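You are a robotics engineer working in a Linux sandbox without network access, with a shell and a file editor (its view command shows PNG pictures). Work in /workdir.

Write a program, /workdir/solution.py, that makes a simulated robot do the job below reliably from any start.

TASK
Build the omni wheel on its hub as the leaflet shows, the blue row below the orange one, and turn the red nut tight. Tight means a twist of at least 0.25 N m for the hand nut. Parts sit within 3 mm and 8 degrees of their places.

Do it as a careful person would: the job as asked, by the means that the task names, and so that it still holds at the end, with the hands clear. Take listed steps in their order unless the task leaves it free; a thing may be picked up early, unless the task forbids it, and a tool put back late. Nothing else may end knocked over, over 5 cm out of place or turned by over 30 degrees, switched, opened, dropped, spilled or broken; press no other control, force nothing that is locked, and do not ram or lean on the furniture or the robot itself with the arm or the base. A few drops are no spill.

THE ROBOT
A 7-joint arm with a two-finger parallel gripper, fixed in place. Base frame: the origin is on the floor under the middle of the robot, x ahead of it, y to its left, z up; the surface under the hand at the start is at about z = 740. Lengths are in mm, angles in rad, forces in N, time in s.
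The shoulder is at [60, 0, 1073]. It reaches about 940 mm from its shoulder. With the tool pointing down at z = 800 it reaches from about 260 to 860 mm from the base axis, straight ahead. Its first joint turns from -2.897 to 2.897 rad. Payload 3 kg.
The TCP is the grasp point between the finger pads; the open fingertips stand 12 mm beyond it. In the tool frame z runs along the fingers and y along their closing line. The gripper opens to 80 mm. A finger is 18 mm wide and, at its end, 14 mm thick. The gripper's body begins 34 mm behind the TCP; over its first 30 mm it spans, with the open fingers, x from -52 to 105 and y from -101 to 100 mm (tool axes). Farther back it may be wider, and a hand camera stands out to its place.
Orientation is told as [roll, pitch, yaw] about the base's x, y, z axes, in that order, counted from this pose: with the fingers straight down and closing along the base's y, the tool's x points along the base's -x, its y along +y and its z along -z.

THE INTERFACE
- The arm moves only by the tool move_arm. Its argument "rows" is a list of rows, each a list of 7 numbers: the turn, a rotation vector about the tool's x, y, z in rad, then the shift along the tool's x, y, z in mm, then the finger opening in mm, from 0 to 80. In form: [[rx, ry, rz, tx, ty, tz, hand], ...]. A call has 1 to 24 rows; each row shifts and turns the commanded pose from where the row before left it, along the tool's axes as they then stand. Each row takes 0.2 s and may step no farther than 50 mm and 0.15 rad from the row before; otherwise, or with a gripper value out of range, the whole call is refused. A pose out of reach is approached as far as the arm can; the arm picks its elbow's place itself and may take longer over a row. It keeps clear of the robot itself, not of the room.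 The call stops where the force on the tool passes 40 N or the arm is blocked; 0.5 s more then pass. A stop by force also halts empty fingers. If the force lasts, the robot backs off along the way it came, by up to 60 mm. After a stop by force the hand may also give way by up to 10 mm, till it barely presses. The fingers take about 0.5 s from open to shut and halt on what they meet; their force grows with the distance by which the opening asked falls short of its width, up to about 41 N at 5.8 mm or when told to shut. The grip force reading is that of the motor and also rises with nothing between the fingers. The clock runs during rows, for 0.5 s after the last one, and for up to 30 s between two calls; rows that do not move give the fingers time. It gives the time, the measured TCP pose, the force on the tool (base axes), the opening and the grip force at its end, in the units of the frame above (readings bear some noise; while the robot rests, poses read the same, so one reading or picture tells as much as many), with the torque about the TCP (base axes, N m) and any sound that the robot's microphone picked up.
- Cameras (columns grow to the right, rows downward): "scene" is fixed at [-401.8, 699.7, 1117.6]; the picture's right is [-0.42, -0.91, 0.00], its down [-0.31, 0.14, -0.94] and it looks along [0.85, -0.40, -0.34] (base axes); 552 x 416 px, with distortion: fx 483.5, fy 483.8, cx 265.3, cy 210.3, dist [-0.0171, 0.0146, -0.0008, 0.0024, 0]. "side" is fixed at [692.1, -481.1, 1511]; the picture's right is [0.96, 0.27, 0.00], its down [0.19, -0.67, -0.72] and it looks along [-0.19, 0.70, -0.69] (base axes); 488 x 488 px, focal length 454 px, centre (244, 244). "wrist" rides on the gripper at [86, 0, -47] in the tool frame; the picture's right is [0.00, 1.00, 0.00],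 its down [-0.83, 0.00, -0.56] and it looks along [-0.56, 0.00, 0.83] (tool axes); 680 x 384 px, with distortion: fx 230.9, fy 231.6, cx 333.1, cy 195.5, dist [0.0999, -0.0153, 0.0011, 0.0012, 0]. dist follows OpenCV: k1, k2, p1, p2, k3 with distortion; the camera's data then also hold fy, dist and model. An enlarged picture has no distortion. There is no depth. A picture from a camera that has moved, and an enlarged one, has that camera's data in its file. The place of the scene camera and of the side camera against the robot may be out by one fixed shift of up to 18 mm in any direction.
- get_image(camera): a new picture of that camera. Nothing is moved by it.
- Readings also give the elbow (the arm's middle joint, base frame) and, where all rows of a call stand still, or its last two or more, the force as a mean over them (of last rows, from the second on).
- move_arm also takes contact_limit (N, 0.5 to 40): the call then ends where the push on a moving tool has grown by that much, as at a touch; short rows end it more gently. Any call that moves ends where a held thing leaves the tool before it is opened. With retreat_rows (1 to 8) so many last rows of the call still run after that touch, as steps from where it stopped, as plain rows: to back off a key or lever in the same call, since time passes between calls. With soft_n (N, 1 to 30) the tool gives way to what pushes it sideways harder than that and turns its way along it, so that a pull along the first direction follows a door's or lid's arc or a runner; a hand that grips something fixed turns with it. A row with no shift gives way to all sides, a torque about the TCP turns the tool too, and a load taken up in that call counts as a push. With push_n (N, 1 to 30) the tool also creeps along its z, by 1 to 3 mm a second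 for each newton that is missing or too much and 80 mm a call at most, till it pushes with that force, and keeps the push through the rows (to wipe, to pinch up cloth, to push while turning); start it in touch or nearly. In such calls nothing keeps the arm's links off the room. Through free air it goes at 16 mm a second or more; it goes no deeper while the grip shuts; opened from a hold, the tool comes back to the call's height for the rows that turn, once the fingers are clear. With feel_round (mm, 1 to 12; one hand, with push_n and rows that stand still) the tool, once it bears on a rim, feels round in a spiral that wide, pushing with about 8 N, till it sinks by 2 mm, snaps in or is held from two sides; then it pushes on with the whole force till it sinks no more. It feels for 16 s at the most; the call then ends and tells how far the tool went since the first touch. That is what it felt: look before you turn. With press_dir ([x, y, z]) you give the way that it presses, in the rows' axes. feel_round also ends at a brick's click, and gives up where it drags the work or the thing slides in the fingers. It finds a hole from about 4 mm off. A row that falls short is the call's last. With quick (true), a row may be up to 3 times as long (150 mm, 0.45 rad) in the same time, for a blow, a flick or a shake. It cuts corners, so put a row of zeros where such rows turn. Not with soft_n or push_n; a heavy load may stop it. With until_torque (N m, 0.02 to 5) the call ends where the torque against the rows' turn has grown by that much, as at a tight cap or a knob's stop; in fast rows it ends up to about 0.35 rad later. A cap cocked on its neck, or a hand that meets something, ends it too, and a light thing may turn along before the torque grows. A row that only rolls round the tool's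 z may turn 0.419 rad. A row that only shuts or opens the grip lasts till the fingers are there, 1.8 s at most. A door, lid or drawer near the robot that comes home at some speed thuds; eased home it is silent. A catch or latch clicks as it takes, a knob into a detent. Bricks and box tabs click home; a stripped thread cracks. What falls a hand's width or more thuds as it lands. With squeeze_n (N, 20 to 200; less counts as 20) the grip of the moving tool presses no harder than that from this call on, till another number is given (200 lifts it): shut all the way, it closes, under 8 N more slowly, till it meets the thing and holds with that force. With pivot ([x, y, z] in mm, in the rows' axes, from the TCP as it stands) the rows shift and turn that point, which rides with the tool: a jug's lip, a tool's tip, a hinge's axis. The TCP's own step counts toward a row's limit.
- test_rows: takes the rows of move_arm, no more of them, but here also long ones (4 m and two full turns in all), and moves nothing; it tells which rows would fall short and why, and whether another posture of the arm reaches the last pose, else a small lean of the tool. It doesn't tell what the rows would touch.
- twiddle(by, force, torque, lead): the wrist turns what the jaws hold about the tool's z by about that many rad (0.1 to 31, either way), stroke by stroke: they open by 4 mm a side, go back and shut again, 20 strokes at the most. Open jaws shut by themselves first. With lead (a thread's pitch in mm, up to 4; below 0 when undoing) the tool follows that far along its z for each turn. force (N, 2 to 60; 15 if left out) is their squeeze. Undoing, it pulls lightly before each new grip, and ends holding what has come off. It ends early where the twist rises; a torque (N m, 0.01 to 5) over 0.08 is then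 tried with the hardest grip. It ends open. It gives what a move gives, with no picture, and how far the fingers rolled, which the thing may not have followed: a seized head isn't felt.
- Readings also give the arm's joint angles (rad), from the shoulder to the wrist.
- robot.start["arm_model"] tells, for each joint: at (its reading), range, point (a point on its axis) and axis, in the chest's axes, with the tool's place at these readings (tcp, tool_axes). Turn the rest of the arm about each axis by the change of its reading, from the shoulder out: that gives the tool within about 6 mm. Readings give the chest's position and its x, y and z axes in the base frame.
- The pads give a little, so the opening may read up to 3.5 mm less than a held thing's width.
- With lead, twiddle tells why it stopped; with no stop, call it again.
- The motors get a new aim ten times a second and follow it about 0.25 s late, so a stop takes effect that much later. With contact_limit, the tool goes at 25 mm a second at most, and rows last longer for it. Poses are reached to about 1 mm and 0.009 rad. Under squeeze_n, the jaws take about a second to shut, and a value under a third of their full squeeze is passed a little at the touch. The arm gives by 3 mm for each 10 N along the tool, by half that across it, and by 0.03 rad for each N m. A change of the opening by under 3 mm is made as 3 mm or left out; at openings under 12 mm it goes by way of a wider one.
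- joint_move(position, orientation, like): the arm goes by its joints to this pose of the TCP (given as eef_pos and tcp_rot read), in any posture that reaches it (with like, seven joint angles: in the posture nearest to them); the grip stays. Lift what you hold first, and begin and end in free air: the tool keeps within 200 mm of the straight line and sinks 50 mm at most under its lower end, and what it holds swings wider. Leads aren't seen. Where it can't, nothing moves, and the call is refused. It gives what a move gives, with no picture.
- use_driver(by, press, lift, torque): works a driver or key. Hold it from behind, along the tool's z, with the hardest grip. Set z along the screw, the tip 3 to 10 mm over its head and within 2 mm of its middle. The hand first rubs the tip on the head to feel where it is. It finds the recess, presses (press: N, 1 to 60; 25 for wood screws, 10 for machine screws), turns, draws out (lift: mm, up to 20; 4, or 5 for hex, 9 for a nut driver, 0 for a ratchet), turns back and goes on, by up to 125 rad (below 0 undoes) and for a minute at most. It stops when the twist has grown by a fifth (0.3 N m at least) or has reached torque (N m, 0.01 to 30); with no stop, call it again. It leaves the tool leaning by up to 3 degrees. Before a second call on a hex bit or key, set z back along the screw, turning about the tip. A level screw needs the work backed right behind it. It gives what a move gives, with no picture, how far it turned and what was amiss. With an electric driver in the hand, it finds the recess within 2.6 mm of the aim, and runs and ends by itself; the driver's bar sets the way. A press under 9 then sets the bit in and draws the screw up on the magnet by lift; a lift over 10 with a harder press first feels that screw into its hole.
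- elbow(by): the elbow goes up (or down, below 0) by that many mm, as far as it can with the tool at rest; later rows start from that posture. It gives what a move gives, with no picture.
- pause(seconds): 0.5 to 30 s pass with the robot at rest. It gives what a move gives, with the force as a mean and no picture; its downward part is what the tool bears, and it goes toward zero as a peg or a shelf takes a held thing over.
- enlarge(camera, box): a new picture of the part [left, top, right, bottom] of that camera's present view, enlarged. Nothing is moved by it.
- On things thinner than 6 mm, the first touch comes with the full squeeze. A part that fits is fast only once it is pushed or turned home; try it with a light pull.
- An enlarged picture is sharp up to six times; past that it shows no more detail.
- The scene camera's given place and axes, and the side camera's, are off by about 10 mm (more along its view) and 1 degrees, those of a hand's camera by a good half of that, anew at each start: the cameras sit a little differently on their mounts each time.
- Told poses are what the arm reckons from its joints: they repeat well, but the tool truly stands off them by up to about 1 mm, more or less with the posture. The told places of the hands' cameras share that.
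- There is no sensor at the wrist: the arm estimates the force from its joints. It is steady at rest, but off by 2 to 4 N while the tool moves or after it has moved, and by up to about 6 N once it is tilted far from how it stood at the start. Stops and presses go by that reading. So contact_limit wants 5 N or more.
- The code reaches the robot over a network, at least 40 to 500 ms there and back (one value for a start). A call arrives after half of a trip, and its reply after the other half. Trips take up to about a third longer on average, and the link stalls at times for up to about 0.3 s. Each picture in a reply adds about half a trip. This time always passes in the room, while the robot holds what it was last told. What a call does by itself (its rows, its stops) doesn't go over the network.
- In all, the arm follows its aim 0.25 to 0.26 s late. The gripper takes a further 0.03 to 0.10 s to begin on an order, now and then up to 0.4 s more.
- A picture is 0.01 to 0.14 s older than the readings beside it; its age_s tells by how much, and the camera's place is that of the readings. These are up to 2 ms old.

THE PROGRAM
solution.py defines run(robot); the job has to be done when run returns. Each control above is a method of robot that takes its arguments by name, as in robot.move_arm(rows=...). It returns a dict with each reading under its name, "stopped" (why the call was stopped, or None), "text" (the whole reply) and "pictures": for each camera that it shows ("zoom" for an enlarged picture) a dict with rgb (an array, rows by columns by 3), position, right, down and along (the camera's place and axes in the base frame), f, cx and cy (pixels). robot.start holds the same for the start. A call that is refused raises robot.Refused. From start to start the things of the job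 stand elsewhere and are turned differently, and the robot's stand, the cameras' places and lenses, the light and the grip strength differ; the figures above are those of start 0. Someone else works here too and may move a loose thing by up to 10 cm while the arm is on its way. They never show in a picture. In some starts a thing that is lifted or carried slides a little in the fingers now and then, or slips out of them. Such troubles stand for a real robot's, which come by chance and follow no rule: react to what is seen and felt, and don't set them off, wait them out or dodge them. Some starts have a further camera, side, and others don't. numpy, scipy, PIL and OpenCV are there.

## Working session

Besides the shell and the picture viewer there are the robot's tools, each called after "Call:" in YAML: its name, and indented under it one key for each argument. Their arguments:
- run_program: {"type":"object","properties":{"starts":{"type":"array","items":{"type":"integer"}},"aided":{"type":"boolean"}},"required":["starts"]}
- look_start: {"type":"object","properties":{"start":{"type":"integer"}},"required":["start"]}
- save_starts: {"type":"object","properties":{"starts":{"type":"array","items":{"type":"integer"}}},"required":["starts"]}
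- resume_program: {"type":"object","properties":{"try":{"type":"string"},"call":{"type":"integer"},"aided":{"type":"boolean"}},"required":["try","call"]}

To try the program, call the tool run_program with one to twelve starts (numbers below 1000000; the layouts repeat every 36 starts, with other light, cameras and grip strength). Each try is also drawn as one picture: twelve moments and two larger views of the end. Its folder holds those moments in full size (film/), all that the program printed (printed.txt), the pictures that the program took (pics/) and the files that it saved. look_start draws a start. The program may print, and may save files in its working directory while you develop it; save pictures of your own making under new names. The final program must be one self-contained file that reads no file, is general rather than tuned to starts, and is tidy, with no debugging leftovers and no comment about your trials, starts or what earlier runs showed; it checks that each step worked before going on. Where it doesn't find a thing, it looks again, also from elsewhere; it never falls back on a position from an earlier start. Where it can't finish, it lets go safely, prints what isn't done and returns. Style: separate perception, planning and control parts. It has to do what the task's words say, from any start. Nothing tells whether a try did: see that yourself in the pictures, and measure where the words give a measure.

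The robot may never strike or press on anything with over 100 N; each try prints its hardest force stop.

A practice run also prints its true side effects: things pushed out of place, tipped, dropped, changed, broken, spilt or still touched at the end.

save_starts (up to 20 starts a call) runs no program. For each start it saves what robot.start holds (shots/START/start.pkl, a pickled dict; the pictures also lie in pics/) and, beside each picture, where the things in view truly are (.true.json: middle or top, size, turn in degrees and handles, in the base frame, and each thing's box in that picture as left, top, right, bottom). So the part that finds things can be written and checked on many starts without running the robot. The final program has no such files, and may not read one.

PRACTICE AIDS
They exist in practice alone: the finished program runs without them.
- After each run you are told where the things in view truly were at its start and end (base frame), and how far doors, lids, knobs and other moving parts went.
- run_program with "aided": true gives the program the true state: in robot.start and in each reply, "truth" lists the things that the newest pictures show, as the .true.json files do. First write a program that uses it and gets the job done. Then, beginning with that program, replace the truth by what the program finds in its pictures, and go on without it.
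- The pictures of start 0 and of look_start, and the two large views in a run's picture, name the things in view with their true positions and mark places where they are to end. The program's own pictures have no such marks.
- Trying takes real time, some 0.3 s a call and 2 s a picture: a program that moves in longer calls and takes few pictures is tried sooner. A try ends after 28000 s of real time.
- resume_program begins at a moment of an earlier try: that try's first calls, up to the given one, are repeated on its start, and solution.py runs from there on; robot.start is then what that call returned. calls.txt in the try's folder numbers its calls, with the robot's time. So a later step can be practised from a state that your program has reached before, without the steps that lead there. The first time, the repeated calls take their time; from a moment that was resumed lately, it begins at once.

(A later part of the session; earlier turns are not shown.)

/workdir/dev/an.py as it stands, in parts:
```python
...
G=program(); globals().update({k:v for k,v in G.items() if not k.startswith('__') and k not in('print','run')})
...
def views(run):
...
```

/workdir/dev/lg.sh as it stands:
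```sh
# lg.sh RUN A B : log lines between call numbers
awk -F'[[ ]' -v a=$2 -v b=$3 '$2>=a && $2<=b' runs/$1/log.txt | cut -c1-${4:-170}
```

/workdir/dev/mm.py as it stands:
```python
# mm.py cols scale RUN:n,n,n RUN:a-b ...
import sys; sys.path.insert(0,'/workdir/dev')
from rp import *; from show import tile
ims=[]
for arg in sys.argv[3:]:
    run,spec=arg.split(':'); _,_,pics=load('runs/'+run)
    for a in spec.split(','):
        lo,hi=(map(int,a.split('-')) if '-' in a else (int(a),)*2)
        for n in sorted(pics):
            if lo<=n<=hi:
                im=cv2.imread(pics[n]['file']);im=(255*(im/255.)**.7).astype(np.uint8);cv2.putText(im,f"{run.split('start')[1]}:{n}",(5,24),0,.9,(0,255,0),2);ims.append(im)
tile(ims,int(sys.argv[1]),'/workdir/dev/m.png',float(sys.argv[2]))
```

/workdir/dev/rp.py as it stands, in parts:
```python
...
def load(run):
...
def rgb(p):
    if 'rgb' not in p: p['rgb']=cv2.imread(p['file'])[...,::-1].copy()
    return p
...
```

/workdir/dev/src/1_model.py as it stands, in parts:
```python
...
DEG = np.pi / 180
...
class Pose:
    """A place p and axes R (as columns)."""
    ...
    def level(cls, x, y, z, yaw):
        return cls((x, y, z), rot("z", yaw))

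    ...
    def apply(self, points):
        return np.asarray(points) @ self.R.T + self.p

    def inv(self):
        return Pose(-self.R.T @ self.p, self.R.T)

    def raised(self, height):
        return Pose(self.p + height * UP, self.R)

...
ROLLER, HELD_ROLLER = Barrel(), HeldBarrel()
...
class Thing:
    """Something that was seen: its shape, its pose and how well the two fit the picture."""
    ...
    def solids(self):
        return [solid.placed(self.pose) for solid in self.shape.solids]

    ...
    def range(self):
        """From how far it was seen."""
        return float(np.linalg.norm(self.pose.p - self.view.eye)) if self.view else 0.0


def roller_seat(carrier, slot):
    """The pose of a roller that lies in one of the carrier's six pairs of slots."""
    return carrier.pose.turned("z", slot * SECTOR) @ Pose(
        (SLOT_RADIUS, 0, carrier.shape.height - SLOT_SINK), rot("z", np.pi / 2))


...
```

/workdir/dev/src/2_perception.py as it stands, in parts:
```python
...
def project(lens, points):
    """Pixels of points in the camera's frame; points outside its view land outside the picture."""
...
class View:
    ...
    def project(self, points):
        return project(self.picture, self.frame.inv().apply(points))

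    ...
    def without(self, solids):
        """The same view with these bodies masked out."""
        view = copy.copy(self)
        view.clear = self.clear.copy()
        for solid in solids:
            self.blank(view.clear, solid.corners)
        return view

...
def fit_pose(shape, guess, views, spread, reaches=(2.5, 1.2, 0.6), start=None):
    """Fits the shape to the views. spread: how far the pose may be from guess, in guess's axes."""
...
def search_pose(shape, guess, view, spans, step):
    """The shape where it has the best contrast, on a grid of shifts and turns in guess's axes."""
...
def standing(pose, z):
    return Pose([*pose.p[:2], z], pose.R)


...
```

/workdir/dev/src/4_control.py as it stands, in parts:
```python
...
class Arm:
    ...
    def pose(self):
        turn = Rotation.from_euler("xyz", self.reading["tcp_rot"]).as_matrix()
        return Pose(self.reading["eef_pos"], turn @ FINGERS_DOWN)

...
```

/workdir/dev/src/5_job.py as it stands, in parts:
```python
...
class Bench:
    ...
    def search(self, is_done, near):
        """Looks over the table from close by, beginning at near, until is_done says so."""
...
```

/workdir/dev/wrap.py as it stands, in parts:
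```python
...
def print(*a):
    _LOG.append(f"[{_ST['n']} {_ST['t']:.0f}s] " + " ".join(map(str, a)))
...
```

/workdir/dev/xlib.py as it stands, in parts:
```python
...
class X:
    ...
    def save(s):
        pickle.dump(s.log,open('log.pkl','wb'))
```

```bash
cd /workdir && sed -n 596,662p dev/src/2_perception.py && sed -n 138,182p dev/src/3_planning.py && sed -n 254,322p dev/src/3_planning.py
cat > dev/t48.py <<'E'
import pickle,re,numpy as np
res=pickle.load(open('dev/seat.pkl','rb'));out=[]
for r in res:
    if r[2]: continue
    log=open('runs/'+r[0]+'/log.txt').read().split('\n')
    for l in log:
        m=re.match(r'\[(\d+) \d+s\] SEAT (\d) True off \[(.*?)\] axle ([-\d.]+)',l)
        if m and int(m[1])>r[1] and int(m[2])==r[4]:
            o=np.array(m[3].split(),float);out.append((r[5],o[0]*r[7],r[11],r[14],o[1],r[3]));break
A=np.array(out);np.set_printoptions(precision=2,suppress=True)
for nm,s in (('upright',A[:,0]<11),('lean',A[:,0]>=11)):
    print(nm,s.sum(),A[s].mean(0),A[s].std(0),np.corrcoef(A[s,1],A[s,2])[0,1],np.histogram(A[s,1],np.arange(-1.75,1.8,.5))[0])
E
python dev/t48.py
```

```text
def holds_pins(carrier, slot, view):
    """Whether both ends of a seat show grey; an empty slot shows the carrier's own colour."""
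    def tint(points):
        r, _, b = sample(view.colour, view.project(points)).T + 0.02
        return np.log(r / b) + 0.25     # about 0 for grey, which is bluer than the table

    top = carrier.pose.apply(carrier.shape.points - 2.0 * carrier.shape.outward)
    own = np.median(tint(top[view.shows(top)]))
    pin = np.array(list(itertools.product((21.0, 21.7, 22.4), (-0.8, 0.0, 0.8), [1.8])))
    return all(tint(roller_seat(carrier, slot).apply(pin * [end, 1, 1])).mean() / own < 0.5
               for end in (1, -1))


def is_seated(carrier, slot, view):
    """Whether the view from above shows a roller in the seat, with its pins in the slots."""
    seat = roller_seat(carrier, slot)
    found = fit_pose(ROLLER, seat, [view], (10, 10, 0.02, 0.01, 0.001, 0.3))
    off = seat.inv() @ found.pose
    return (found.quality > 0.3 and (np.abs(off.p[:2]) < [2.6, 1.4]).all()
            and abs(off.R[1, 0]) < 3.0 * DEG and holds_pins(carrier, slot, view))


def is_pushed_down(carrier, point, view):
    """Whether the view shows the carrier tipped toward the point, as by a pin that missed its slot."""
    found = fit_pose(carrier.shape, carrier.pose, [view], (1, 1, 5, 0.1, 0.1, 0.04), (4, 2.5, 1.2, 0.6))
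    return found.quality < 0.4 or (found.pose @ carrier.pose.inv()).apply(point)[2] < point[2] - 1.6


def locate_on_hub(shape, place, views, scene):
    """A plate or nut on the hub: in its place, caught higher up, or the one that lies below."""
    views = [view.without(scene.hub.solids()[:2]) for view in views]
    spans = 0, 0, 30, 0, 0, shape.period / 2
    rough = search_pose(shape, place.raised(20), views[-1], spans, 1.5).pose
    starts = [place, search_pose(shape, rough, views[0], (0, 0, 8, 0, 0, 0), 1.0).pose]
    return best_of(fit_pose(shape, start, views, (2, 2, 10, 0.03, 0.03, 0.1)) for start in starts)


def is_home(part, place):
    return part.pose.p[2] < place.p[2] + 1.6 and part.pose.tilt < 1.0 * DEG


def locate_held(held, view):
    """Where the thing in the fingers is now, in the tool's frame.

    It may have slid along the pads, and turned about the line along which they close.
    """
    shape, spread, reaches = held.shape, (4, 4, 4, 0.03, 0.03, 0.03), (2.5, 1.5, 0.8, 0.5)
    if shape is ROLLER:
        shape, spread, reaches = HELD_ROLLER, (4, 0.5, 4, 0.01, 0.1, 0.01), (1.5, 0.8, 0.4, 0.15)
    best = fit_pose(shape, view.tool @ held.pose, [view], spread, reaches)
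    if held.shape is ROLLER:    # one view tells little of depth, and its axle is the less likely way
        steady = fit_pose(shape, view.tool @ held.pose, [view], (0.04, *spread[1:]), reaches)
        best = steady if steady.quality > best.quality - 0.12 else best
    for turn in both_ways(0, 4, 8, 12, 16, 20, 25, 30, 36):
        if best.quality > 0.92:
            break
        guess = view.tool @ Pose(held.pose.p, rot("y", turn * DEG) @ held.pose.R)
        across = np.abs(held.pose.R[1]) > 0.9
        start = search_pose(shape, guess, view, [*np.where(across, 0, 9), 0, 0, 0], 1.0).pose
        found = fit_pose(shape, start, [view], spread, reaches)
        best = found if found.quality > best.quality + 0.05 else best
    return Thing(held.shape, view.tool.inv() @ best.pose, best.quality, view)


# ---- The fixtures: the hub in its base, the rack and the leaflet ----

# ---- Grasps ----

@dataclass
class Grasp:
    """A way to hold a shape. Only a final grasp can mount it; the others bring it out to one."""
    hand: Pose          # the tool in the shape's frame
    opening: float      # on the way in
    width: float        # what the fingers close on
    final: bool
    swings: bool = False    # whether the shutting fingers turn it across their line

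    def fits(self, gap):
        """Whether the shut fingers can have the thing between them as planned, at this gap."""
        if self.final:
            return self.width - 5 < gap < self.width + 1.5
        return 9.0 < gap < self.width + 8


def leaning(centre, yaw, pitch=0.0, roll=0.0):
    return Pose(centre, rot("z", yaw) @ rot("x", roll) @ rot("y", pitch) @ FINGERS_DOWN)


def roller_grasps():
    """Across the barrel, from pin to pin, or on the barrel's ends above the pins; in degrees."""
    kinds = [(0, skew, (21.6 + 18 * np.sin(abs(skew) * DEG)) / np.cos(skew * DEG))
             for skew in both_ways(0, 10, 20, 30)]
    kinds += [(90, skew, 50.0) for skew in both_ways(0, 8, 16, 22)]
    depths = (6, 0, 0), (3.5, 0, 0.5), (8.5, 0, 2), (6, 4, 2), (6, -4, 2)
    for (turn, skew, width), flip, pitch, roll, (back, aside, depth_cost), spare in itertools.product(
            kinds, (0, 180), both_ways(0, 10, 20, 30, 38, 45), both_ways(0, 8, 15, 22), depths, (12, 5)):
        final = turn == 0 and skew == 0 and abs(pitch) <= 10 and aside == 0
        cost = (0 if final else 8) + abs(pitch) / 8 + abs(roll) / (3 if turn else 7) + depth_cost
        cost += (skew / (9 if turn else 12)) ** 2 + (spare < 10)
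        hand = leaning((0, 0, 0), (turn + skew + flip) * DEG, pitch * DEG, roll * DEG)
        toward_tips = abs(hand.R[0, 2]) * ROLLER.radius if turn else 0.0   # how far one pin lies
        if back + toward_tips < 9:
            grasp = Grasp(hand.along(x=aside, z=-back), width + spare, width, final, skew and not turn)
            yield cost + toward_tips, grasp
    for turn, roll, spare in itertools.product((90, 270), both_ways(0, 2), (10, 5)):
        hand = leaning(15.8 * UP, turn * DEG, 0.0, roll * DEG)
        yield 10 + abs(roll) / 4 + (spare < 10), Grasp(hand, 37.8 + spare, 37.8, False)


def plate_grasps(shape):
# ---- Places ----

def plan_set_downs(scene, held, present, opening):
    """Poses of the tool that lay the held thing (tool's frame) on a free spot of the table."""
    fingers = held.pose.inv().apply(finger_skin(round(opening)))
    in_hand = held.pose.along(z=min(0.0, fingers[:, 2].min() + held.shape.rest - 1.0))
    shape, wheel = held.shape, [wheel_room(scene)]
    room, hull = Room(scene, extra=wheel), ConvexHull(np.array(scene.landmarks)[:, :2])
    spots = np.mgrid[tuple(slice(a, b, 20.0) for a, b in zip(hull.min_bound, hull.max_bound))]
    options = []
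    for spot in spots.reshape(2, -1).T:
        inside = -(hull.equations @ [*spot, 1]).max()
        if inside < 0.6 * shape.radius + 10 or not 330 < flat_distance(spot, SHOULDER) < 720:
            continue
        free = room.clearance(at_height([spot] * 2, scene.table + 4) + [[0, 0, 0], [0, 0, 35]],
                              shape.radius + 50) - shape.radius
        if free > 8 and all(flat_distance(spot, other) > 2.5 * shape.radius for other in scene.taken):
            cost = flat_distance(spot, present.p) / 100 + (50 - free) / 6 + max(0, 80 - inside) / 20
            options += [(cost, Pose.level(*spot, scene.table + shape.rest, yaw))
                        for yaw in np.arange(8) * np.pi / 4]

    def extra_cost(pose):
        tool = pose @ in_hand.inv()
        cost = 4 * max(strain(tool), strain(tool.raised(APPROACH))) + turning(tool, present)
        if np.isfinite(cost):
            cost += tightness(min(room.slack(tool.raised(up), opening) for up in (2, 30)))
        if np.isfinite(cost) and not is_handy(scene, Thing(shape, pose), tool, wheel):
            cost += 10
        return cost

    return (pose @ in_hand.inv() for pose in cheapest_first(by_cost(options), extra_cost))


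def plan_seatings(scene, seat, held, present):
    """Turns of the held roller in its seat: leaning outward lets the palm pass the hub's top."""
    room = Room(scene)

    def extra_cost(turn):
        tool = seat @ turn @ held.pose.inv()
        poses = tool, tool.raised(12), tool.raised(25), tool.along(z=-20), tool.along(z=-APPROACH)
        slack = min(room.slack(pose, ROLLER_GAP + 8) for pose in poses)
        return 4 * strain(tool) + tightness(slack) + turning(tool, present)

    return cheapest_first([(lean / 20, Pose(R=rot("x", lean * DEG) @ rot("z", flip)))
                           for lean in (0, 6, 12, 17, 20, 24, 28) for flip in (0, np.pi)], extra_cost)


def plan_threadings(scene, place, held, present):
    """The poses, one for each way round, in which the held plate or nut goes on the hub."""
    room = Room(scene)
    top = scene.hub.pose.p[2] + SHAFT_LENGTH + 10 - place.p[2]

    def extra_cost(pose):
        tool = (pose @ held.pose.inv()).raised(top)
        return 4 * strain(tool) + turning(tool, present) + tightness(room.slack(tool, 70))

    return cheapest_first([(0, place.turned("z", turn))
                           for turn in np.arange(0, 2 * np.pi - 0.01, held.shape.period)], extra_cost)


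def lowest_over_hub(scene, tool):
    """The pose, raised as far as the palm needs to stay off the hub's top."""
    thread = scene.hub.solids()[1]
    while thread.distance(tool.apply(HAND_SKIN)) < 1.0:
        tool = tool.raised(0.5)
    return tool


# ---- Looks and ways ----
upright 137 [ 1.57 -0.3   0.07  0.42  0.03  1.  ] [2.58 0.5  0.53 0.49 0.37 0.  ] 0.46614534989570444 [ 0 28 55 31 20  3  0]
lean 138 [18.25 -0.42  0.21  0.47 -0.09  1.41] [2.29 0.45 0.67 0.58 0.34 1.  ] 0.28513269023874943 [ 0 38 56 27 16  1  0]
```

```bash
cd /workdir && sh dev/lg.sh 026_start281 215 262 170; python dev/mm.py 2 0.8 026_start281:222,228,232,248
```

```text
[215 306s]   feel short 0.8 [501.8 120.3 758.1] [-0.4, 0.2, 0.9]
[217 309s]  picked final=True gap 19.8 open 34 tilt 0 hand [0. 0. 6.] yaw 180
[218 309s]   held [0.9 0.7 6.5] moved [ 1.3  0.7 -0.1] turn [0.  1.3 0.1] q 0.93
[221 313s]   held [0.9 0.7 6.6] moved [ 0.  -0.   0.1] turn [ 0.   0.1 -0.1] q 0.93
[221 313s]   carrier [505.4 378.8 774.8] 16.18 q 0.91
[227 321s]   feel short 1.6 [521.6 445.3 794.7] [2.0, 3.7, 5.9]
[228 321s]   MISS dz -7.5 q 1.00 kin [-0.5 -1.   2.6]
[232 324s]   held [0.9 0.7 6.6] moved [-0.  0. -0.] turn [-0.   0.1 -0. ] q 0.92
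[232 324s] Trying again: the carrier has moved.
[237 333s]   feel short 0.9 [330.8 395.7 758.5] [3.2, 0.4, -0.2]
[239 336s]  released roller [331.8 395.7 751.9] yaw -135.2 tilt 0.4 q 0.00
[251 350s] ONHUB blueCarrier [505.3 379.6 802.1] yaw 23.0 tilt 0.8 q 0.08 dz 27.6 dyaw 6.8
[251 350s] Trying again: the carrier doesn't lie in its place.
[260 361s] ONHUB blueCarrier [505.3 379.5 793.8] yaw 24.1 tilt 0.8 q 0.04 dz 19.3 dyaw 7.9
[260 361s] Trying again: the carrier doesn't lie in its place.
```

View /workdir/dev/m.png

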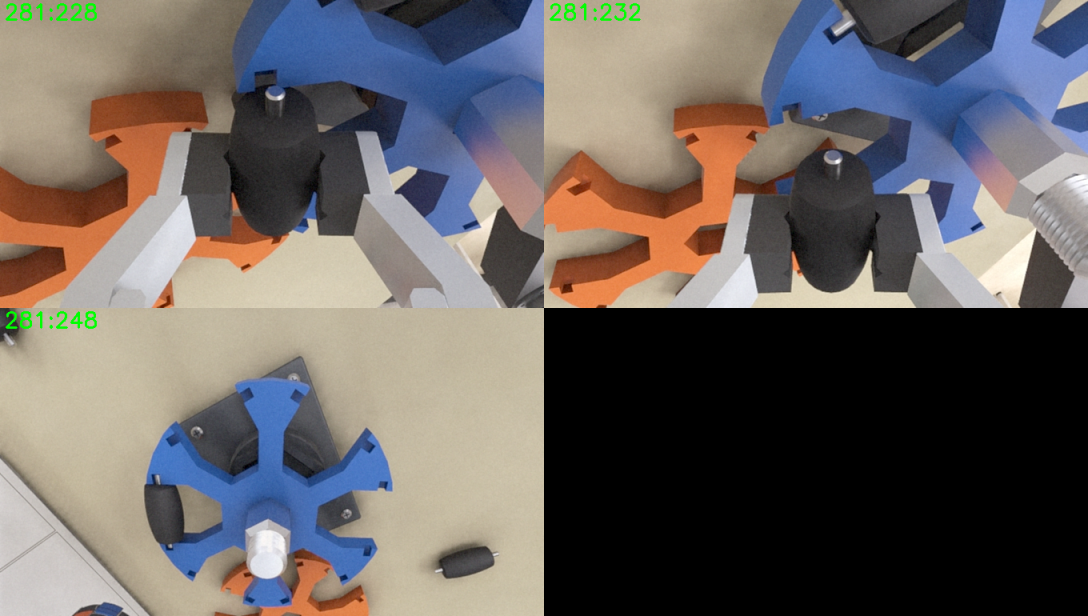

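```bash
cd /workdir && ls shots | head -3; f=$(ls shots/*/pics/*wrist*.true.json | head -1); head -c 900 $f; echo; cat dev/resume.py; ls runs | cut -c1-3 | uniq -c | tr '\n' ' '; grep -l truth runs/*/printed.txt 2>/dev/null | head
```

```text
0
1
10
{"time_s": 0.0, "things": [{"name": "slotted carrier", "centre": [269.0, 333.0, 747.0], "size": [143.0, 149.0, 14.0], "yaw": 56.0, "tilt": 0, "foot_top_z": [740.0, 754.0], "box": [320, -4, 453, 70]}, {"name": "wheel roller", "centre": [589.0, 236.0, 751.0], "size": [50.0, 21.0, 21.0], "yaw": 103.0, "tilt": 0, "foot_top_z": [740.0, 761.0], "box": [288, 224, 316, 238]}, {"name": "wheel roller", "centre": [366.0, 241.0, 751.0], "size": [50.0, 21.0, 21.0], "yaw": -105.0, "tilt": 0, "foot_top_z": [740.0, 761.0], "box": [271, 81, 313, 106]}, {"name": "wheel roller", "centre": [602.0, 150.0, 755.0], "size": [50.0, 21.0, 21.0], "yaw": -132.0, "tilt": 0, "foot_top_z": [744.0, 765.0], "box": [240, 228, 266, 248]}, {"name": "wheel roller", "centre": [614.0, 421.0, 751.0], "size": [50.0, 21.0, 21.0], "yaw": -173.0, "tilt": 0, "foot_top_z": [740.0, 761.0], "box": [399, 231, 412, 252]}, {"name": "whee
# resume.py RUNDIR STEP : builds solution.py to go on from that step; prints the call number
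import sys,pickle,base64,glob,os
c=pickle.load(open(sys.argv[1]+'/check.pkl','rb'));n=[k for k,d in c.items() if d['step']==int(sys.argv[2])][0]
src=''.join(open(f).read() for f in sorted(glob.glob('/workdir/dev/src/*.py')))+open('/workdir/dev/wrap.py').read()
src+=f"\nimport base64\nRESUME=_pk.loads(base64.b64decode({base64.b64encode(pickle.dumps(c[n]))!r}))\n"
if len(sys.argv)>3: src+=open(sys.argv[3]).read()
open('/workdir/solution.py','w').write(src);print('call',n)
      1 003       1 004       1 005       6 006       1 007       1 008       1 009       1 010       1 011       1 012       4 013       4 014       2 015       1 016       1 017       1 018       6 019      12 020       6 021      12 022       6 023      12 024      12 025      12 026 runs/003_start0/printed.txt
```

```bash
cd /workdir && cat > dev/t49.py <<'E'
import pickle,re,numpy as np,collections
res=pickle.load(open('dev/seat.pkl','rb'));out=[];names=[]
for r in res:
    log=open('runs/'+r[0]+'/log.txt').read().split('\n');prior=None;first=False;o=None
    for l in log:
        m=re.match(r'\[(\d+) \d+s\] +(.*)',l)
        if not m: continue
        n,t=int(m[1]),m[2]
        if n<=r[1] and t.startswith('picked'): first=True;tilt=float(re.search(r'tilt (\d+)',t)[1])
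        if n<=r[1] and t.startswith('held'):
            a,b=[np.array(x.split(),float) for x in re.findall(r'\[(.*?)\]',t)[:2]];last=a
            if first: prior=a-b;first=False
        m=re.match(r'SEAT (\d) True off \[(.*?)\]',t)
        if m and n>r[1] and int(m[1])==r[4]: o=np.array(m[2].split(),float);break
    if o is None: continue
    out.append((r[2],r[3],r[5],tilt,o[0]*r[7],r[11],r[11]-last[0],*prior,*last,r[17],r[8]));names.append(r[0])
A=np.array(out,float);names=np.array(names);np.set_printoptions(precision=2,suppress=True,linewidth=200)
s=(A[:,0]==0)&(np.abs(A[:,10]-A[:,7])<2.5)
print('miss try lean tilt true kin toolonly prior(3) last(3)');print(A[s].mean(0));print(A[s].std(0))
true,tool,prior,last=A[s,4],A[s,6],A[s,7],A[s,10]
X=np.c_[np.ones(s.sum()),tool,prior,last-prior,A[s,12]-A[s,9]]
c,*_=np.linalg.lstsq(X,true,rcond=None);print('const tool prior dlast dz',c,(true-X@c).std())
print('moved x hist',np.histogram(last-prior,np.arange(-2.25,2.3,.5))[0])
st=np.abs(last-prior)<.25
print('steady',st.sum(),(true-tool-last)[st].mean(),(true-tool-last)[st].std(),'free',(~st).sum(),(true-tool-last)[~st].mean(),(true-tool-prior)[~st].mean(),(true-tool-prior)[~st].std())
for nm in sorted(set(names)):
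    k=names[s]==nm;print(nm,'err',(true-tool-last)[k].mean().round(2),(true-tool-last)[k].std().round(2),'moved',(A[s,10:13]-A[s,7:10])[k].mean(0),'misses',int(A[names==nm,0].sum()))
m=(A[:,0]==1)&(A[:,1]==1);print('misses: moved x, zn',np.c_[A[m,10]-A[m,7],A[m,13],A[m,14],A[m,5]].T)
E
python dev/t49.py
```

```text
miss try lean tilt true kin toolonly prior(3) last(3)
[ 0.    1.21  9.94  2.63 -0.36  0.14 -0.26 -0.01  0.    6.29  0.4   0.04  6.31  1.64  0.18]
[0.   0.74 8.69 3.54 0.48 0.61 0.93 0.41 0.   0.83 0.61 0.24 1.03 0.79 0.56]
const tool prior dlast dz [-0.39  0.27  0.16  0.24  0.06] 0.44658613419239884
moved x hist [  0   0   0   3 139  56  64  13   0]
steady 139 -0.5761557850121014 0.540525074239873 free 136 -0.42974425076317774 0.3731969257074106 0.7850981436455943
022_start17 err -0.4 0.81 moved [ 0.24 -0.28  0.33] misses 0
022_start18 err -0.46 0.19 moved [ 0.4  -0.22 -0.12] misses 0
022_start19 err -0.52 0.66 moved [ 1.22  0.33 -0.38] misses 6
022_start20 err -0.5 0.34 moved [0.15 0.1  0.2 ] misses 0
022_start21 err -0.66 0.46 moved [0.22 0.13 0.89] misses 1
022_start23 err -0.15 0.53 moved [ 0.28 -0.13 -0.36] misses 4
022_start24 err -0.1 0.74 moved [0.62 0.25 0.3 ] misses 2
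022_start31 err -0.55 0.39 moved [0.4  0.3  0.27] misses 2
022_start38 err -0.79 0.63 moved [ 0.17  0.01 -0.18] misses 6
022_start46 err -0.45 0.55 moved [ 0.71 -0.28  0.2 ] misses 7
022_start47 err -0.78 0.41 moved [ 0.08  0.08 -0.59] misses 2
022_start49 err -0.32 0.34 moved [ 0.43 -0.29  0.11] misses 4
026_start256 err -0.61 0.46 moved [ 0.3  -0.02  0.15] misses 0
026_start259 err -0.6 0.36 moved [0.02 0.3  0.22] misses 0
026_start263 err -0.73 0.57 moved [ 0.24 -0.29  0.5 ] misses 4
026_start268 err -0.71 0.37 moved [ 0.2   0.42 -0.58] misses 1
026_start277 err -0.33 0.27 moved [ 0.58 -0.19 -0.14] misses 2
026_start278 err -1.36 1.43 moved [ 0.68  0.19 -0.5 ] misses 11
026_start280 err -0.55 0.35 moved [ 0.14 -0.11  0.28] misses 2
026_start284 err 0.15 0.56 moved [ 0.76 -0.1  -0.42] misses 1
026_start285 err -0.56 0.29 moved [ 0.62  0.33 -0.1 ] misses 0
026_start286 err -0.27 0.49 moved [0.32 0.   0.47] misses 2
026_start287 err -0.34 0.47 moved [ 0.56  0.32 -0.1 ] misses 0
misses: moved x, zn [[ 1.    1.3   1.2   0.7   1.    0.7   1.    0.    0.8   0.    0.2   1.    0.8   1.    0.    0.    0.4   0.1   0.1  -0.    0.8   1.2   0.9   0.6   0.1   0.8   0.5 ]
 [ 6.01  5.6   8.07  4.87  4.42  4.83  4.74  4.88  4.99  5.16  7.65  5.63 10.83  5.26  3.82  5.06  3.78  4.29  5.06  4.89  4.57  5.17  4.97  8.34  4.98  5.82  4.49]
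 [-0.32  0.65 -0.11  0.04 -0.31 -0.42  0.1  -0.13  0.01  0.34 -0.75  0.22 -0.12  0.51  0.34 -0.09  0.04 -0.62 -0.63  0.16 -0.1   0.01  0.35 -0.03 -0.06  0.17 -0.37]
 [-0.21 -0.75  0.4  -0.43 -0.65 -0.28 -0.03  0.23  0.01  0.26 -0.26 -0.08 -0.74 -0.08  0.91  0.32  0.18  0.44 -0.38  0.48 -0.44  0.71 -0.19  0.52 -0.12 -0.28 -0.12]]
```

```bash
cd /workdir && sed -n 126,250p dev/src/2_perception.py; cat dev/xstock.py; cat dev/an.py
```

```text
# ---- Exact poses: a shape's outline is laid on the edges in the pictures ----

def trace(shape, pose, view):
    """The outline's points, pixels, normals in the picture and pixel motion per mm along these."""
    local, tangents, outward, side = shape.contour(pose.inv().apply(view.eye))
    points = pose.apply(local)
    pixels = view.project(points)
    jacobian = np.stack([view.project(points + 0.01 * e) - pixels for e in np.eye(3)], -1) / 0.01
    run = np.einsum("nij,nj->ni", jacobian, tangents @ pose.R.T)
    normals = unit(run[:, ::-1] * [1, -1])
    slope = np.einsum("ni,nij->nj", normals, jacobian)
    sign = np.sign((slope * (outward @ pose.R.T)).sum(1, keepdims=True))
    keep = (sample(view.clear, pixels) > 0.99) & (sign[:, 0] != 0)
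    return local[keep], pixels[keep], (normals * sign)[keep], (slope * sign)[keep], side[keep]


def edge_strength(view, shade, pixels, normals, width):
    """By how much the channel falls across the pixels, along the normals."""
    width = 2 ** (round(2 * np.log2(max(width, 1.0))) / 2)
    image = view.channel(shade, width / 1.5)
    return sample(image, pixels - width * normals) - sample(image, pixels + width * normals)


@dataclass
class Matches:
    """Outline points (shape's frame), each with the plane of sight in which its edge was seen."""
    points: np.ndarray
    normals: np.ndarray
    offsets: np.ndarray
    sought: int
    pixel: float

    def misses(self, pose):
        return (pose.apply(self.points) * self.normals).sum(1) - self.offsets


def match_edges(shape, pose, view, reach):
    """Seeks the edge for each outline point, up to reach mm to either side."""
    local, pixels, normals, slope, side = trace(shape, pose, view)
    scale = np.linalg.norm(slope, axis=1)
    pixel = 1 / np.median(scale) if len(scale) else 1.0
    reach = max(reach, 2.5 * pixel)
    keep = (side < 0.8 * pixel) | (side > 1.2 * reach)    # else the side's foot could be mistaken
    if keep.sum() < 8:
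        return Matches(np.zeros((0, 3)), np.zeros((0, 3)), np.zeros(0), 0, pixel)
    local, pixels, normals, slope, scale = (a[keep] for a in (local, pixels, normals, slope, scale))
    glossy = shape is ROLLER and pixel < 0.25   # from close by, its rim may outshine what is behind
    width = min(reach / pixel / 4, 2.8 if glossy else np.inf)
    count = round(3 * reach / pixel / width)
    steps = np.linspace(-1, 1, 2 * count + 1)
    track = pixels[:, None] + steps[:, None] * reach / pixel * normals[:, None]
    strength = edge_strength(view, shape.shade, track, normals[:, None], width)
    strength = np.maximum(strength, -0.7 * strength) if glossy else strength
    best = 1 + np.argmax((strength * (1 - 0.4 * steps ** 2))[:, 1:-1], 1)
    rows = np.arange(len(best))
    before, peak, after = (strength[rows, best + i] for i in (-1, 0, 1))
    fine = np.clip(0.5 * (before - after) / np.minimum(before - 2 * peak + after, -1e-9), -1, 1)
    shift = (steps[best] + fine / count) * reach / pixel / scale
    found = (peak > 0.04) & (peak > 1.25 * strength.min(1)) & (np.abs(fine) < 1)
    found &= sample(view.clear, track[rows, best]) > 0.99
    planes = unit(slope)
    offsets = (pose.apply(local) * planes).sum(1) + shift
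    return Matches(local[found], planes[found], offsets[found], len(best), pixel)


def fit_pose(shape, guess, views, spread, reaches=(2.5, 1.2, 0.6), start=None):
    """Fits the shape to the views. spread: how far the pose may be from guess, in guess's axes."""
    pose, prior = start or guess, np.kron(np.eye(2), guess.R.T) / np.reshape(spread, (6, 1))
    for reach in reaches:
        matches = [match_edges(shape, pose, view, reach) for view in views]
        for _ in range(5):
            normal = prior.T @ prior
            pull = normal @ np.r_[pose.p - guess.p, to_rotvec(pose.R @ guess.R.T)]
            for match in matches:
                miss = match.misses(pose)
                weight = 1 / (1 + (miss / max(reach / 2.5, match.pixel)) ** 2) ** 2
                weight *= 40 / max(match.sought, 40) / max(0.08, 0.4 * match.pixel) ** 2
                rows = np.c_[match.normals, np.cross(match.points @ pose.R.T, match.normals)]
                normal = normal + rows.T @ (rows * weight[:, None])
                pull = pull + rows.T @ (miss * weight)
            step = -np.linalg.solve(normal, pull)
            pose = Pose(pose.p + step[:3], from_rotvec(step[3:]) @ pose.R)
    leeway = min(0.45, 0.6 * reaches[-1] + 0.1)
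    quality = min((np.abs(match.misses(pose)) < max(leeway, 0.8 * match.pixel)).sum()
                  / max(match.sought, shape.least_seen) for match in matches)
    return Thing(shape, pose, float(quality), views[-1])


def search_pose(shape, guess, view, spans, step):
    """The shape where it has the best contrast, on a grid of shifts and turns in guess's axes."""
    local, _, normals, slope, _ = trace(shape, guess, view)
    if len(local) < 8:
        return Thing(shape, guess)
    thin = max(1, len(local) // (30 if shape is ROLLER else 70))
    share = min(1.0, len(local) / shape.least_seen)
    local, normals = local[::thin], normals[::thin]
    sizes = np.r_[[step] * 3, [step / shape.radius] * 3]
    counts = np.ceil(np.array(spans) / sizes).astype(int)
    grid = np.mgrid[tuple(slice(-n, n + 1) for n in counts)].reshape(6, -1).T * sizes
    turns = from_rotvec(grid[:, 3:])
    pixels = view.project(guess.apply(local @ turns.transpose(0, 2, 1) + grid[:, None, :3]))
    width = 0.8 * step * np.median(np.linalg.norm(slope, axis=1))
    strength = np.clip(edge_strength(view, shape.shade, pixels, normals, width), -0.1, 0.45)
    contrast = (strength * sample(view.clear, pixels)).mean(1) * share
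    best = np.argmax(contrast)
    return Thing(shape, guess @ Pose(grid[best, :3], turns[best]), float(contrast[best]), view)


def on_table(shift=10.0, lift=0.5, turn=0.3):
    """The spread of a thing that lies flat."""
    return shift, shift, lift, 0.002, 0.002, turn


ANY_ROLLER_POSE = 10.0, 10.0, 5.0, 0.01, 0.15, 0.3


def upright(roller_pose, up=UP):
    """The same roller, rolled about its axle until its z axis is nearest to up."""
    axle = roller_pose.R[:, 0]
    side = unit(np.cross(up, axle))
    return Pose(roller_pose.p, np.c_[axle, side, np.cross(axle, side)])


def has_slots(thing):

def _stocktest(a):
    b, sc = a.bench, a.scene
    b.search(a.has_all_parts, standing(sc.hub.pose, sc.table).p)
_old_steps = _steps
_steps = lambda a: _old_steps(a)[:1] + [("stock", lambda: _stocktest(a)), ("end", lambda: None)]
"""analysis helper: from an import *; V,log,pics,tb=views(run)"""
import sys,re; sys.path.insert(0,'/workdir/dev')
from rp import *; from show import tile
G=program(); globals().update({k:v for k,v in G.items() if not k.startswith('__') and k not in('print','run')})
np.set_printoptions(precision=2,suppress=True,linewidth=200)
def toolof(r): return Pose(r['eef_pos'],Rotation.from_euler('xyz',r['tcp_rot']).as_matrix()@FINGERS_DOWN)
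def views(run):
    start,rec,pics=load(run);log=open(run+'/log.txt').read()
    cam=Camera(start['pictures']['wrist'],toolof(start))
    c=pickle.load(open(run+'/check.pkl','rb'));d=list(c.values())[-1]
    cam.error=Pose(*d['error']);cam.table_colour=d['colour']
    gaps={};n=0;g=80
    for name,k,r in rec:
        if isinstance(r,dict): n+=1;g=r.get('finger_gap',g);gaps[n]=g
    return (lambda n:View(cam,rgb(pics[n]),gaps[n])),log,pics,d['table']
```

```bash
cd /workdir && cat dev/ed.py | head -30; sed -n 10,30p dev/src/3_planning.py; sed -n 182,203p dev/src/3_planning.py; cat > dev/t50.py <<'E'
from an import *
import time
run='runs/026_start281';V,log,pics,tb=views(run)
c=pickle.load(open(run+'/check.pkl','rb'));d=list(c.values())[-1];hub=G['_unpack'](d['fix'][2]);car=G['_unpack'](d['mounted'][0])
print(hub.pose.p,car.pose.p,car.pose.yaw/DEG)
ns=[int(m) for m in re.findall(r'\[(\d+) \d+s\] ONHUB',log)][1:4]
for n in ns:
    k=[x for x in sorted(pics) if x<=n][-2:];vs=[V(x).without(hub.solids()[:2]) for x in k];shape=car.shape
    place=standing(car.pose,hub.pose.p[2]);t=time.time()
    for v in vs:
        s=search_pose(shape,place.raised(6),v,(0,0,8,.24,.24,.05),2.0)
        f=fit_pose(shape,s.pose,vs,(3,3,10,.1,.1,.1),(4,2.5,1.2,.6))
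        print(k,s.quality,s.pose.p,s.pose.tilt/DEG,'|',f.quality,f.pose.p,f.pose.tilt/DEG,f.pose.R[:,2],time.time()-t)
E
python dev/t50.py
```

```text
def sub(p,pairs):
    p='/workdir/dev/'+p
    s=open(p).read()
    for a,b in pairs:
        if isinstance(a,tuple):
            i=s.index(a[0]);j=s.index(a[1],i) if a[1] else len(s);s=s[:i]+b+s[j:]
        else:
            assert a in s,a
            s=s.replace(a,b)
    open(p,'w').write(s)
M,P,L,C,J='src/1_model.py','src/2_perception.py','src/3_planning.py','src/4_control.py','src/5_job.py'


def box_skin(low, high, spacing):
    axes = [np.linspace(a, b, int(np.ceil((b - a) / spacing)) + 1) for a, b in zip(low, high)]
    grid = np.stack(np.meshgrid(*axes), -1).reshape(-1, 3)
    return grid[(np.isclose(grid, low) | np.isclose(grid, high)).any(1)]


@functools.lru_cache(maxsize=None)
def finger_skin(opening):
    return np.vstack([box_skin(low, high, 3.5 if high[2] > 0 else 6.0)
                      for low, high in finger_boxes(opening)])


HAND_SKIN = np.vstack([box_skin((-22, -102, -50), (22, 102, -34), 8),      # palm
                       box_skin((-32, -102, -105), (32, 102, -50), 16),
                       box_skin((55, -25, -80), (105, 25, -34), 10),       # camera
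                       box_skin((-52, -30, -105), (-32, 30, -34), 12),
                       box_skin((-45, -45, -150), (90, 45, -105), 25)])


def plate_grasps(shape):
    """Across the core, or across the neck of a spoke."""
    for k, pitch in itertools.product(range(6), both_ways(0, 8, 15, 22, 30)):
        yaw, lean = (k + 0.5) * SECTOR, abs(pitch) * DEG
        height = 12 * np.cos(lean) + 9 * np.sin(lean) + (2.5 if shape.height < 10 else 4.0)
        if abs(pitch) <= 22:
            final = abs(pitch) <= 8
            hand = leaning(height * UP, yaw, pitch * DEG)
            yield (0 if final else 8) + abs(pitch) / 4, Grasp(hand, 74.0, CORE_WIDTH, final)
        for flip in (0, np.pi):
            hand = leaning(rot("z", yaw) @ [NECK_RADIUS, 0, height], yaw + flip, pitch * DEG)
            yield 13 + abs(pitch) / 4, Grasp(hand, NECK_WIDTH + 10, NECK_WIDTH, False)


def nut_grasps():
    for k, pitch, spare in itertools.product(range(12), both_ways(0, 10, 20, 30, 40), (14, 6)):
        hand = leaning(6 * UP, (k + 0.5) * np.pi / 6, pitch * DEG).along(z=-9.5 - abs(pitch) / 8)
        cost = (8 if pitch else 0) + abs(pitch) / 6 + (spare < 10)
        yield cost, Grasp(hand, 43.0 + spare, 42.5, pitch == 0)


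@functools.lru_cache(maxsize=None)
[505.19 379.16 774.49] [505.26 379.27 774.54] 15.547805716798626
[161, 164] 0.357972651720047 [505.26 379.27 774.49] 0.0 | 0.9077669902912622 [505.16 379.34 774.71] 0.2252972943648268 [ 0. -0.  1.] 0.25893115997314453
[161, 164] 0.42700886726379395 [505.26 379.27 774.49] 0.0 | 0.9077669902912622 [505.16 379.34 774.71] 0.2252972943648268 [ 0. -0.  1.] 0.41038990020751953
[179, 182] 0.3566206395626068 [505.26 379.27 774.49] 0.0 | 0.9391304347826087 [505.02 379.2  774.87] 0.2316576526079702 [ 0. -0.  1.] 0.13541030883789062
[179, 182] 0.43027549982070923 [505.26 379.27 774.49] 0.0 | 0.9391304347826087 [505.02 379.2  774.87] 0.2316576526079702 [ 0. -0.  1.] 0.28122949600219727
[248, 251] 0.13658224046230316 [505.26 379.27 788.49] 13.82446462569961 | 0.0859375 [505.45 383.18 785.09] 8.641147506112032 [-0.06  0.14  0.99] 0.1402606964111328
[248, 251] 0.11341513693332672 [505.26 379.27 782.49] 19.552509206685354 | 0.10655737704918032 [506.43 382.33 779.74] 16.341586497212823 [0.14 0.24 0.96] 0.2765016555786133
```

```bash
cd /workdir && python dev/mm.py 2 1.0 026_start281:248,251,182,179; grep -n "carrier" runs/026_start281/printed.txt | head -5; ls runs/026_start281 runs/026_start281/film
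```

```text
1:Trying again: the carrier doesn't lie in its place.
2:[278 385s] Trying again: the carrier doesn't lie in its place.
3:[287 397s] Trying again: the carrier doesn't lie in its place.
4:[296 409s] Trying again: the carrier doesn't lie in its place.
5:[305 420s] Trying again: the carrier doesn't lie in its place.
runs/026_start281:
calls.txt
check.pkl
film
film.png
log.txt
pics
printed.txt
rec.pkl
solution.py

runs/026_start281/film:
00_0s.png
01_23s.png
02_52s.png
03_89s.png
04_114s.png
05_145s.png
06_171s.png
07_212s.png
08_253s.png
09_313s.png
10_370s.png
11_448s.png
```

View /workdir/dev/m.png

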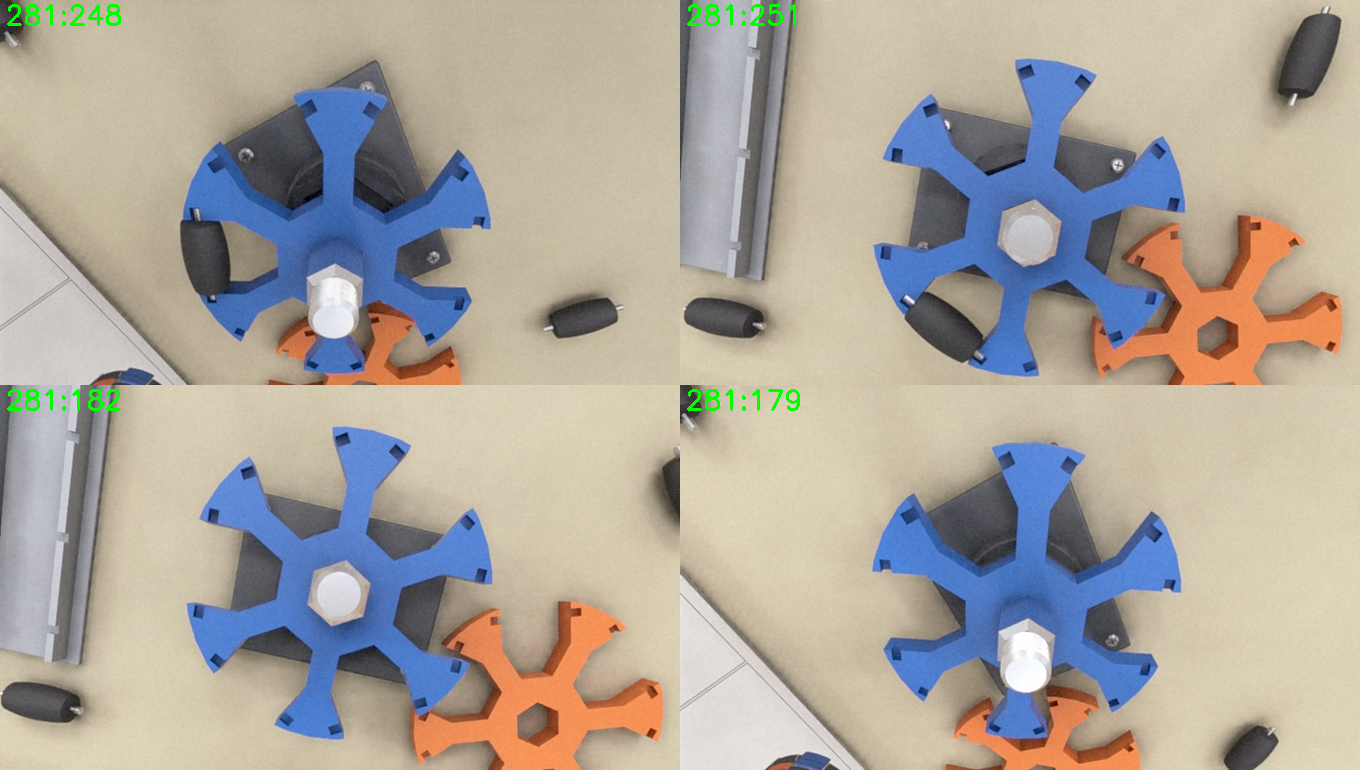

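```bash
cd /workdir && cat > dev/t50.py <<'E'
from an import *
import time
run='runs/026_start281';V,log,pics,tb=views(run)
c=pickle.load(open(run+'/check.pkl','rb'));d=list(c.values())[-1];hub=G['_unpack'](d['fix'][2]);car=G['_unpack'](d['mounted'][0])
k=[248,251];vs=[V(x).without(hub.solids()[:2]) for x in k];shape=car.shape
place=standing(car.pose,hub.pose.p[2]);t=time.time()
for v in vs:
    s=search_pose(shape,place.raised(6),v,(6,6,8,.4,.4,.1),4.0)
    f=fit_pose(shape,s.pose,vs,(5,5,10,.2,.2,.2),(8,4,2.5,1.2,.6))
    print(k,s.quality,s.pose.p,s.pose.tilt/DEG,'|',f.quality,f.pose.p,f.pose.tilt/DEG,f.pose.R[:,2],f.pose.yaw/DEG,time.time()-t)
v=V(232);s=search_pose(shape,place.raised(6),v,(6,6,8,.4,.4,.1),4.0)
f=fit_pose(shape,f.pose,[v],(5,5,10,.2,.2,.2),(8,4,2.5,1.2,.6));print(f.quality,f.pose.p,f.pose.tilt/DEG,f.pose.R[:,2])
f=fit_pose(shape,car.pose,[V(228)],(5,5,10,.2,.2,.2),(8,4,2.5,1.2,.6));print(f.quality,f.pose.p,f.pose.tilt/DEG,f.pose.R[:,2])
start,rec,_=load(run);rec=[x for x in rec if isinstance(x[2],dict)]
for i in range(221,233):
    nm,kw,r=rec[i-1];print(i,nm,len(kw.get('rows',[])),r.get('eef_pos'),r.get('ft_force'),r.get('stopped'),r.get('sound'))
E
python dev/t50.py
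```

```text
Traceback (most recent call last):
  File "/workdir/dev/t50.py", line 8, in <module>
    s=search_pose(shape,place.raised(6),v,(6,6,8,.4,.4,.1),4.0)
  File "sol", line 581, in search_pose
  File "sol", line 499, in edge_strength
  File "sol", line 366, in sample
cv2.error: OpenCV(4.12.0) /io/opencv/modules/imgproc/src/imgwarp.cpp:1713: error: (-215:Assertion failed) dst.cols < SHRT_MAX && dst.rows < SHRT_MAX && src.cols < SHRT_MAX && src.rows < SHRT_MAX in function 'remap'
```

```bash
cd /workdir && sed -i 's/(6,6,8,.4,.4,.1),4.0/(4,4,8,.36,.36,.05),4.0/g' dev/t50.py && python dev/t50.py
```

```text
[248, 251] 0.29869797825813293 [508.04 384.2  788.49] 6.14420996458437 | 0.8504273504273504 [506.66 389.68 781.55] 0.3167700573995737 [ 0. -0.  1.] 17.71696441344274 0.5837340354919434
[248, 251] 0.2877318859100342 [508.04 384.2  788.49] 12.288414819058778 | 0.8717948717948718 [506.67 389.67 781.58] 0.30837368166287604 [ 0. -0.  1.] 17.704528848333347 0.9917318820953369
0.5680473372781065 [507.14 389.32 782.05] 0.3142314174419673 [ 0.   -0.01  1.  ]
0.2972972972972973 [507.07 379.66 774.7 ] 4.038304202546239 [0.06 0.03 1.  ]
221 enlarge 0 None None None None
222 move_arm 2 [521.5, 444.2, 807.4] [1.0, 0.7, 1.8] None None
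223 move_arm 2 [520.8, 445.0, 805.5] [0.0, 2.7, 1.2] None None
224 move_arm 2 [521.2, 444.1, 799.9] [1.7, 1.4, 1.6] None None
225 move_arm 2 [520.5, 444.6, 798.1] [1.1, 1.3, 3.4] None None
226 move_arm 2 [520.6, 444.5, 798.2] [-0.7, -0.1, 0.3] None None
227 move_arm 2 [521.6, 445.3, 794.7] [2.0, 3.7, 5.9] None None
228 enlarge 0 None None None None
229 move_arm 4 [521.3, 439.2, 813.8] [1.5, -8.3, -5.1] None None
230 test_rows 3 None None None None
231 move_arm 4 [521.2, 450.1, 821.4] [1.4, 0.7, 0.5] None None
232 enlarge 0 None None None None
```

```bash
cd /workdir && cat > dev/t51.py <<'E'
from an import *
run='runs/026_start281';V,log,pics,tb=views(run)
c=pickle.load(open(run+'/check.pkl','rb'));d=list(c.values())[-1];hub=G['_unpack'](d['fix'][2]);car=G['_unpack'](d['mounted'][0])
car.pose=Pose.level(505.4,378.8,774.8,16.18*DEG)
from PIL import Image
ims=[]
for n in (221,228):
    v=V(n);im=np.array(rgb(pics[n])['rgb']).copy();im=cv2.resize(im,None,fx=1.6,fy=1.6,interpolation=cv2.INTER_CUBIC)
    im=(255*(im/255.)**0.7).astype(np.uint8)
    f=car if n==221 else fit_pose(car.shape,car.pose,[v],(1,1,5,.1,.1,.04),(4,2.5,1.2,.6))
    f2=fit_pose(car.shape,f.pose,[v.without(hub.solids()[:2]+Thing(ROLLER,v.tool@Pose((.9,.7,6.6))).solids())],(6,6,6,.2,.2,.1),(6,4,2.5,1.2,.6))
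    print(n,f2.pose.p,f2.pose.R[:,2],f2.pose.yaw/DEG,f2.quality,(roller_seat(f2,1).inv()@v.tool).apply([.9,.7,6.6]))
    for p in v.project(f2.pose.apply(car.shape.points)): cv2.circle(im,tuple((p*1.6).round().astype(int)),2,(255,255,0),-1)
    ims.append(im)
Image.fromarray(np.vstack(ims)).save('dev/m.png')
E
python dev/t51.py
```

```text
221 [505.49 378.83 774.83] [ 0. -0.  1.] 16.160527025401063 0.9080459770114943 [ 1.64 -0.38 26.  ]
228 [505.5  377.77 776.29] [0.04 0.13 0.99] 16.08482703334679 0.9821428571428571 [-0.25  0.91  8.36]
```

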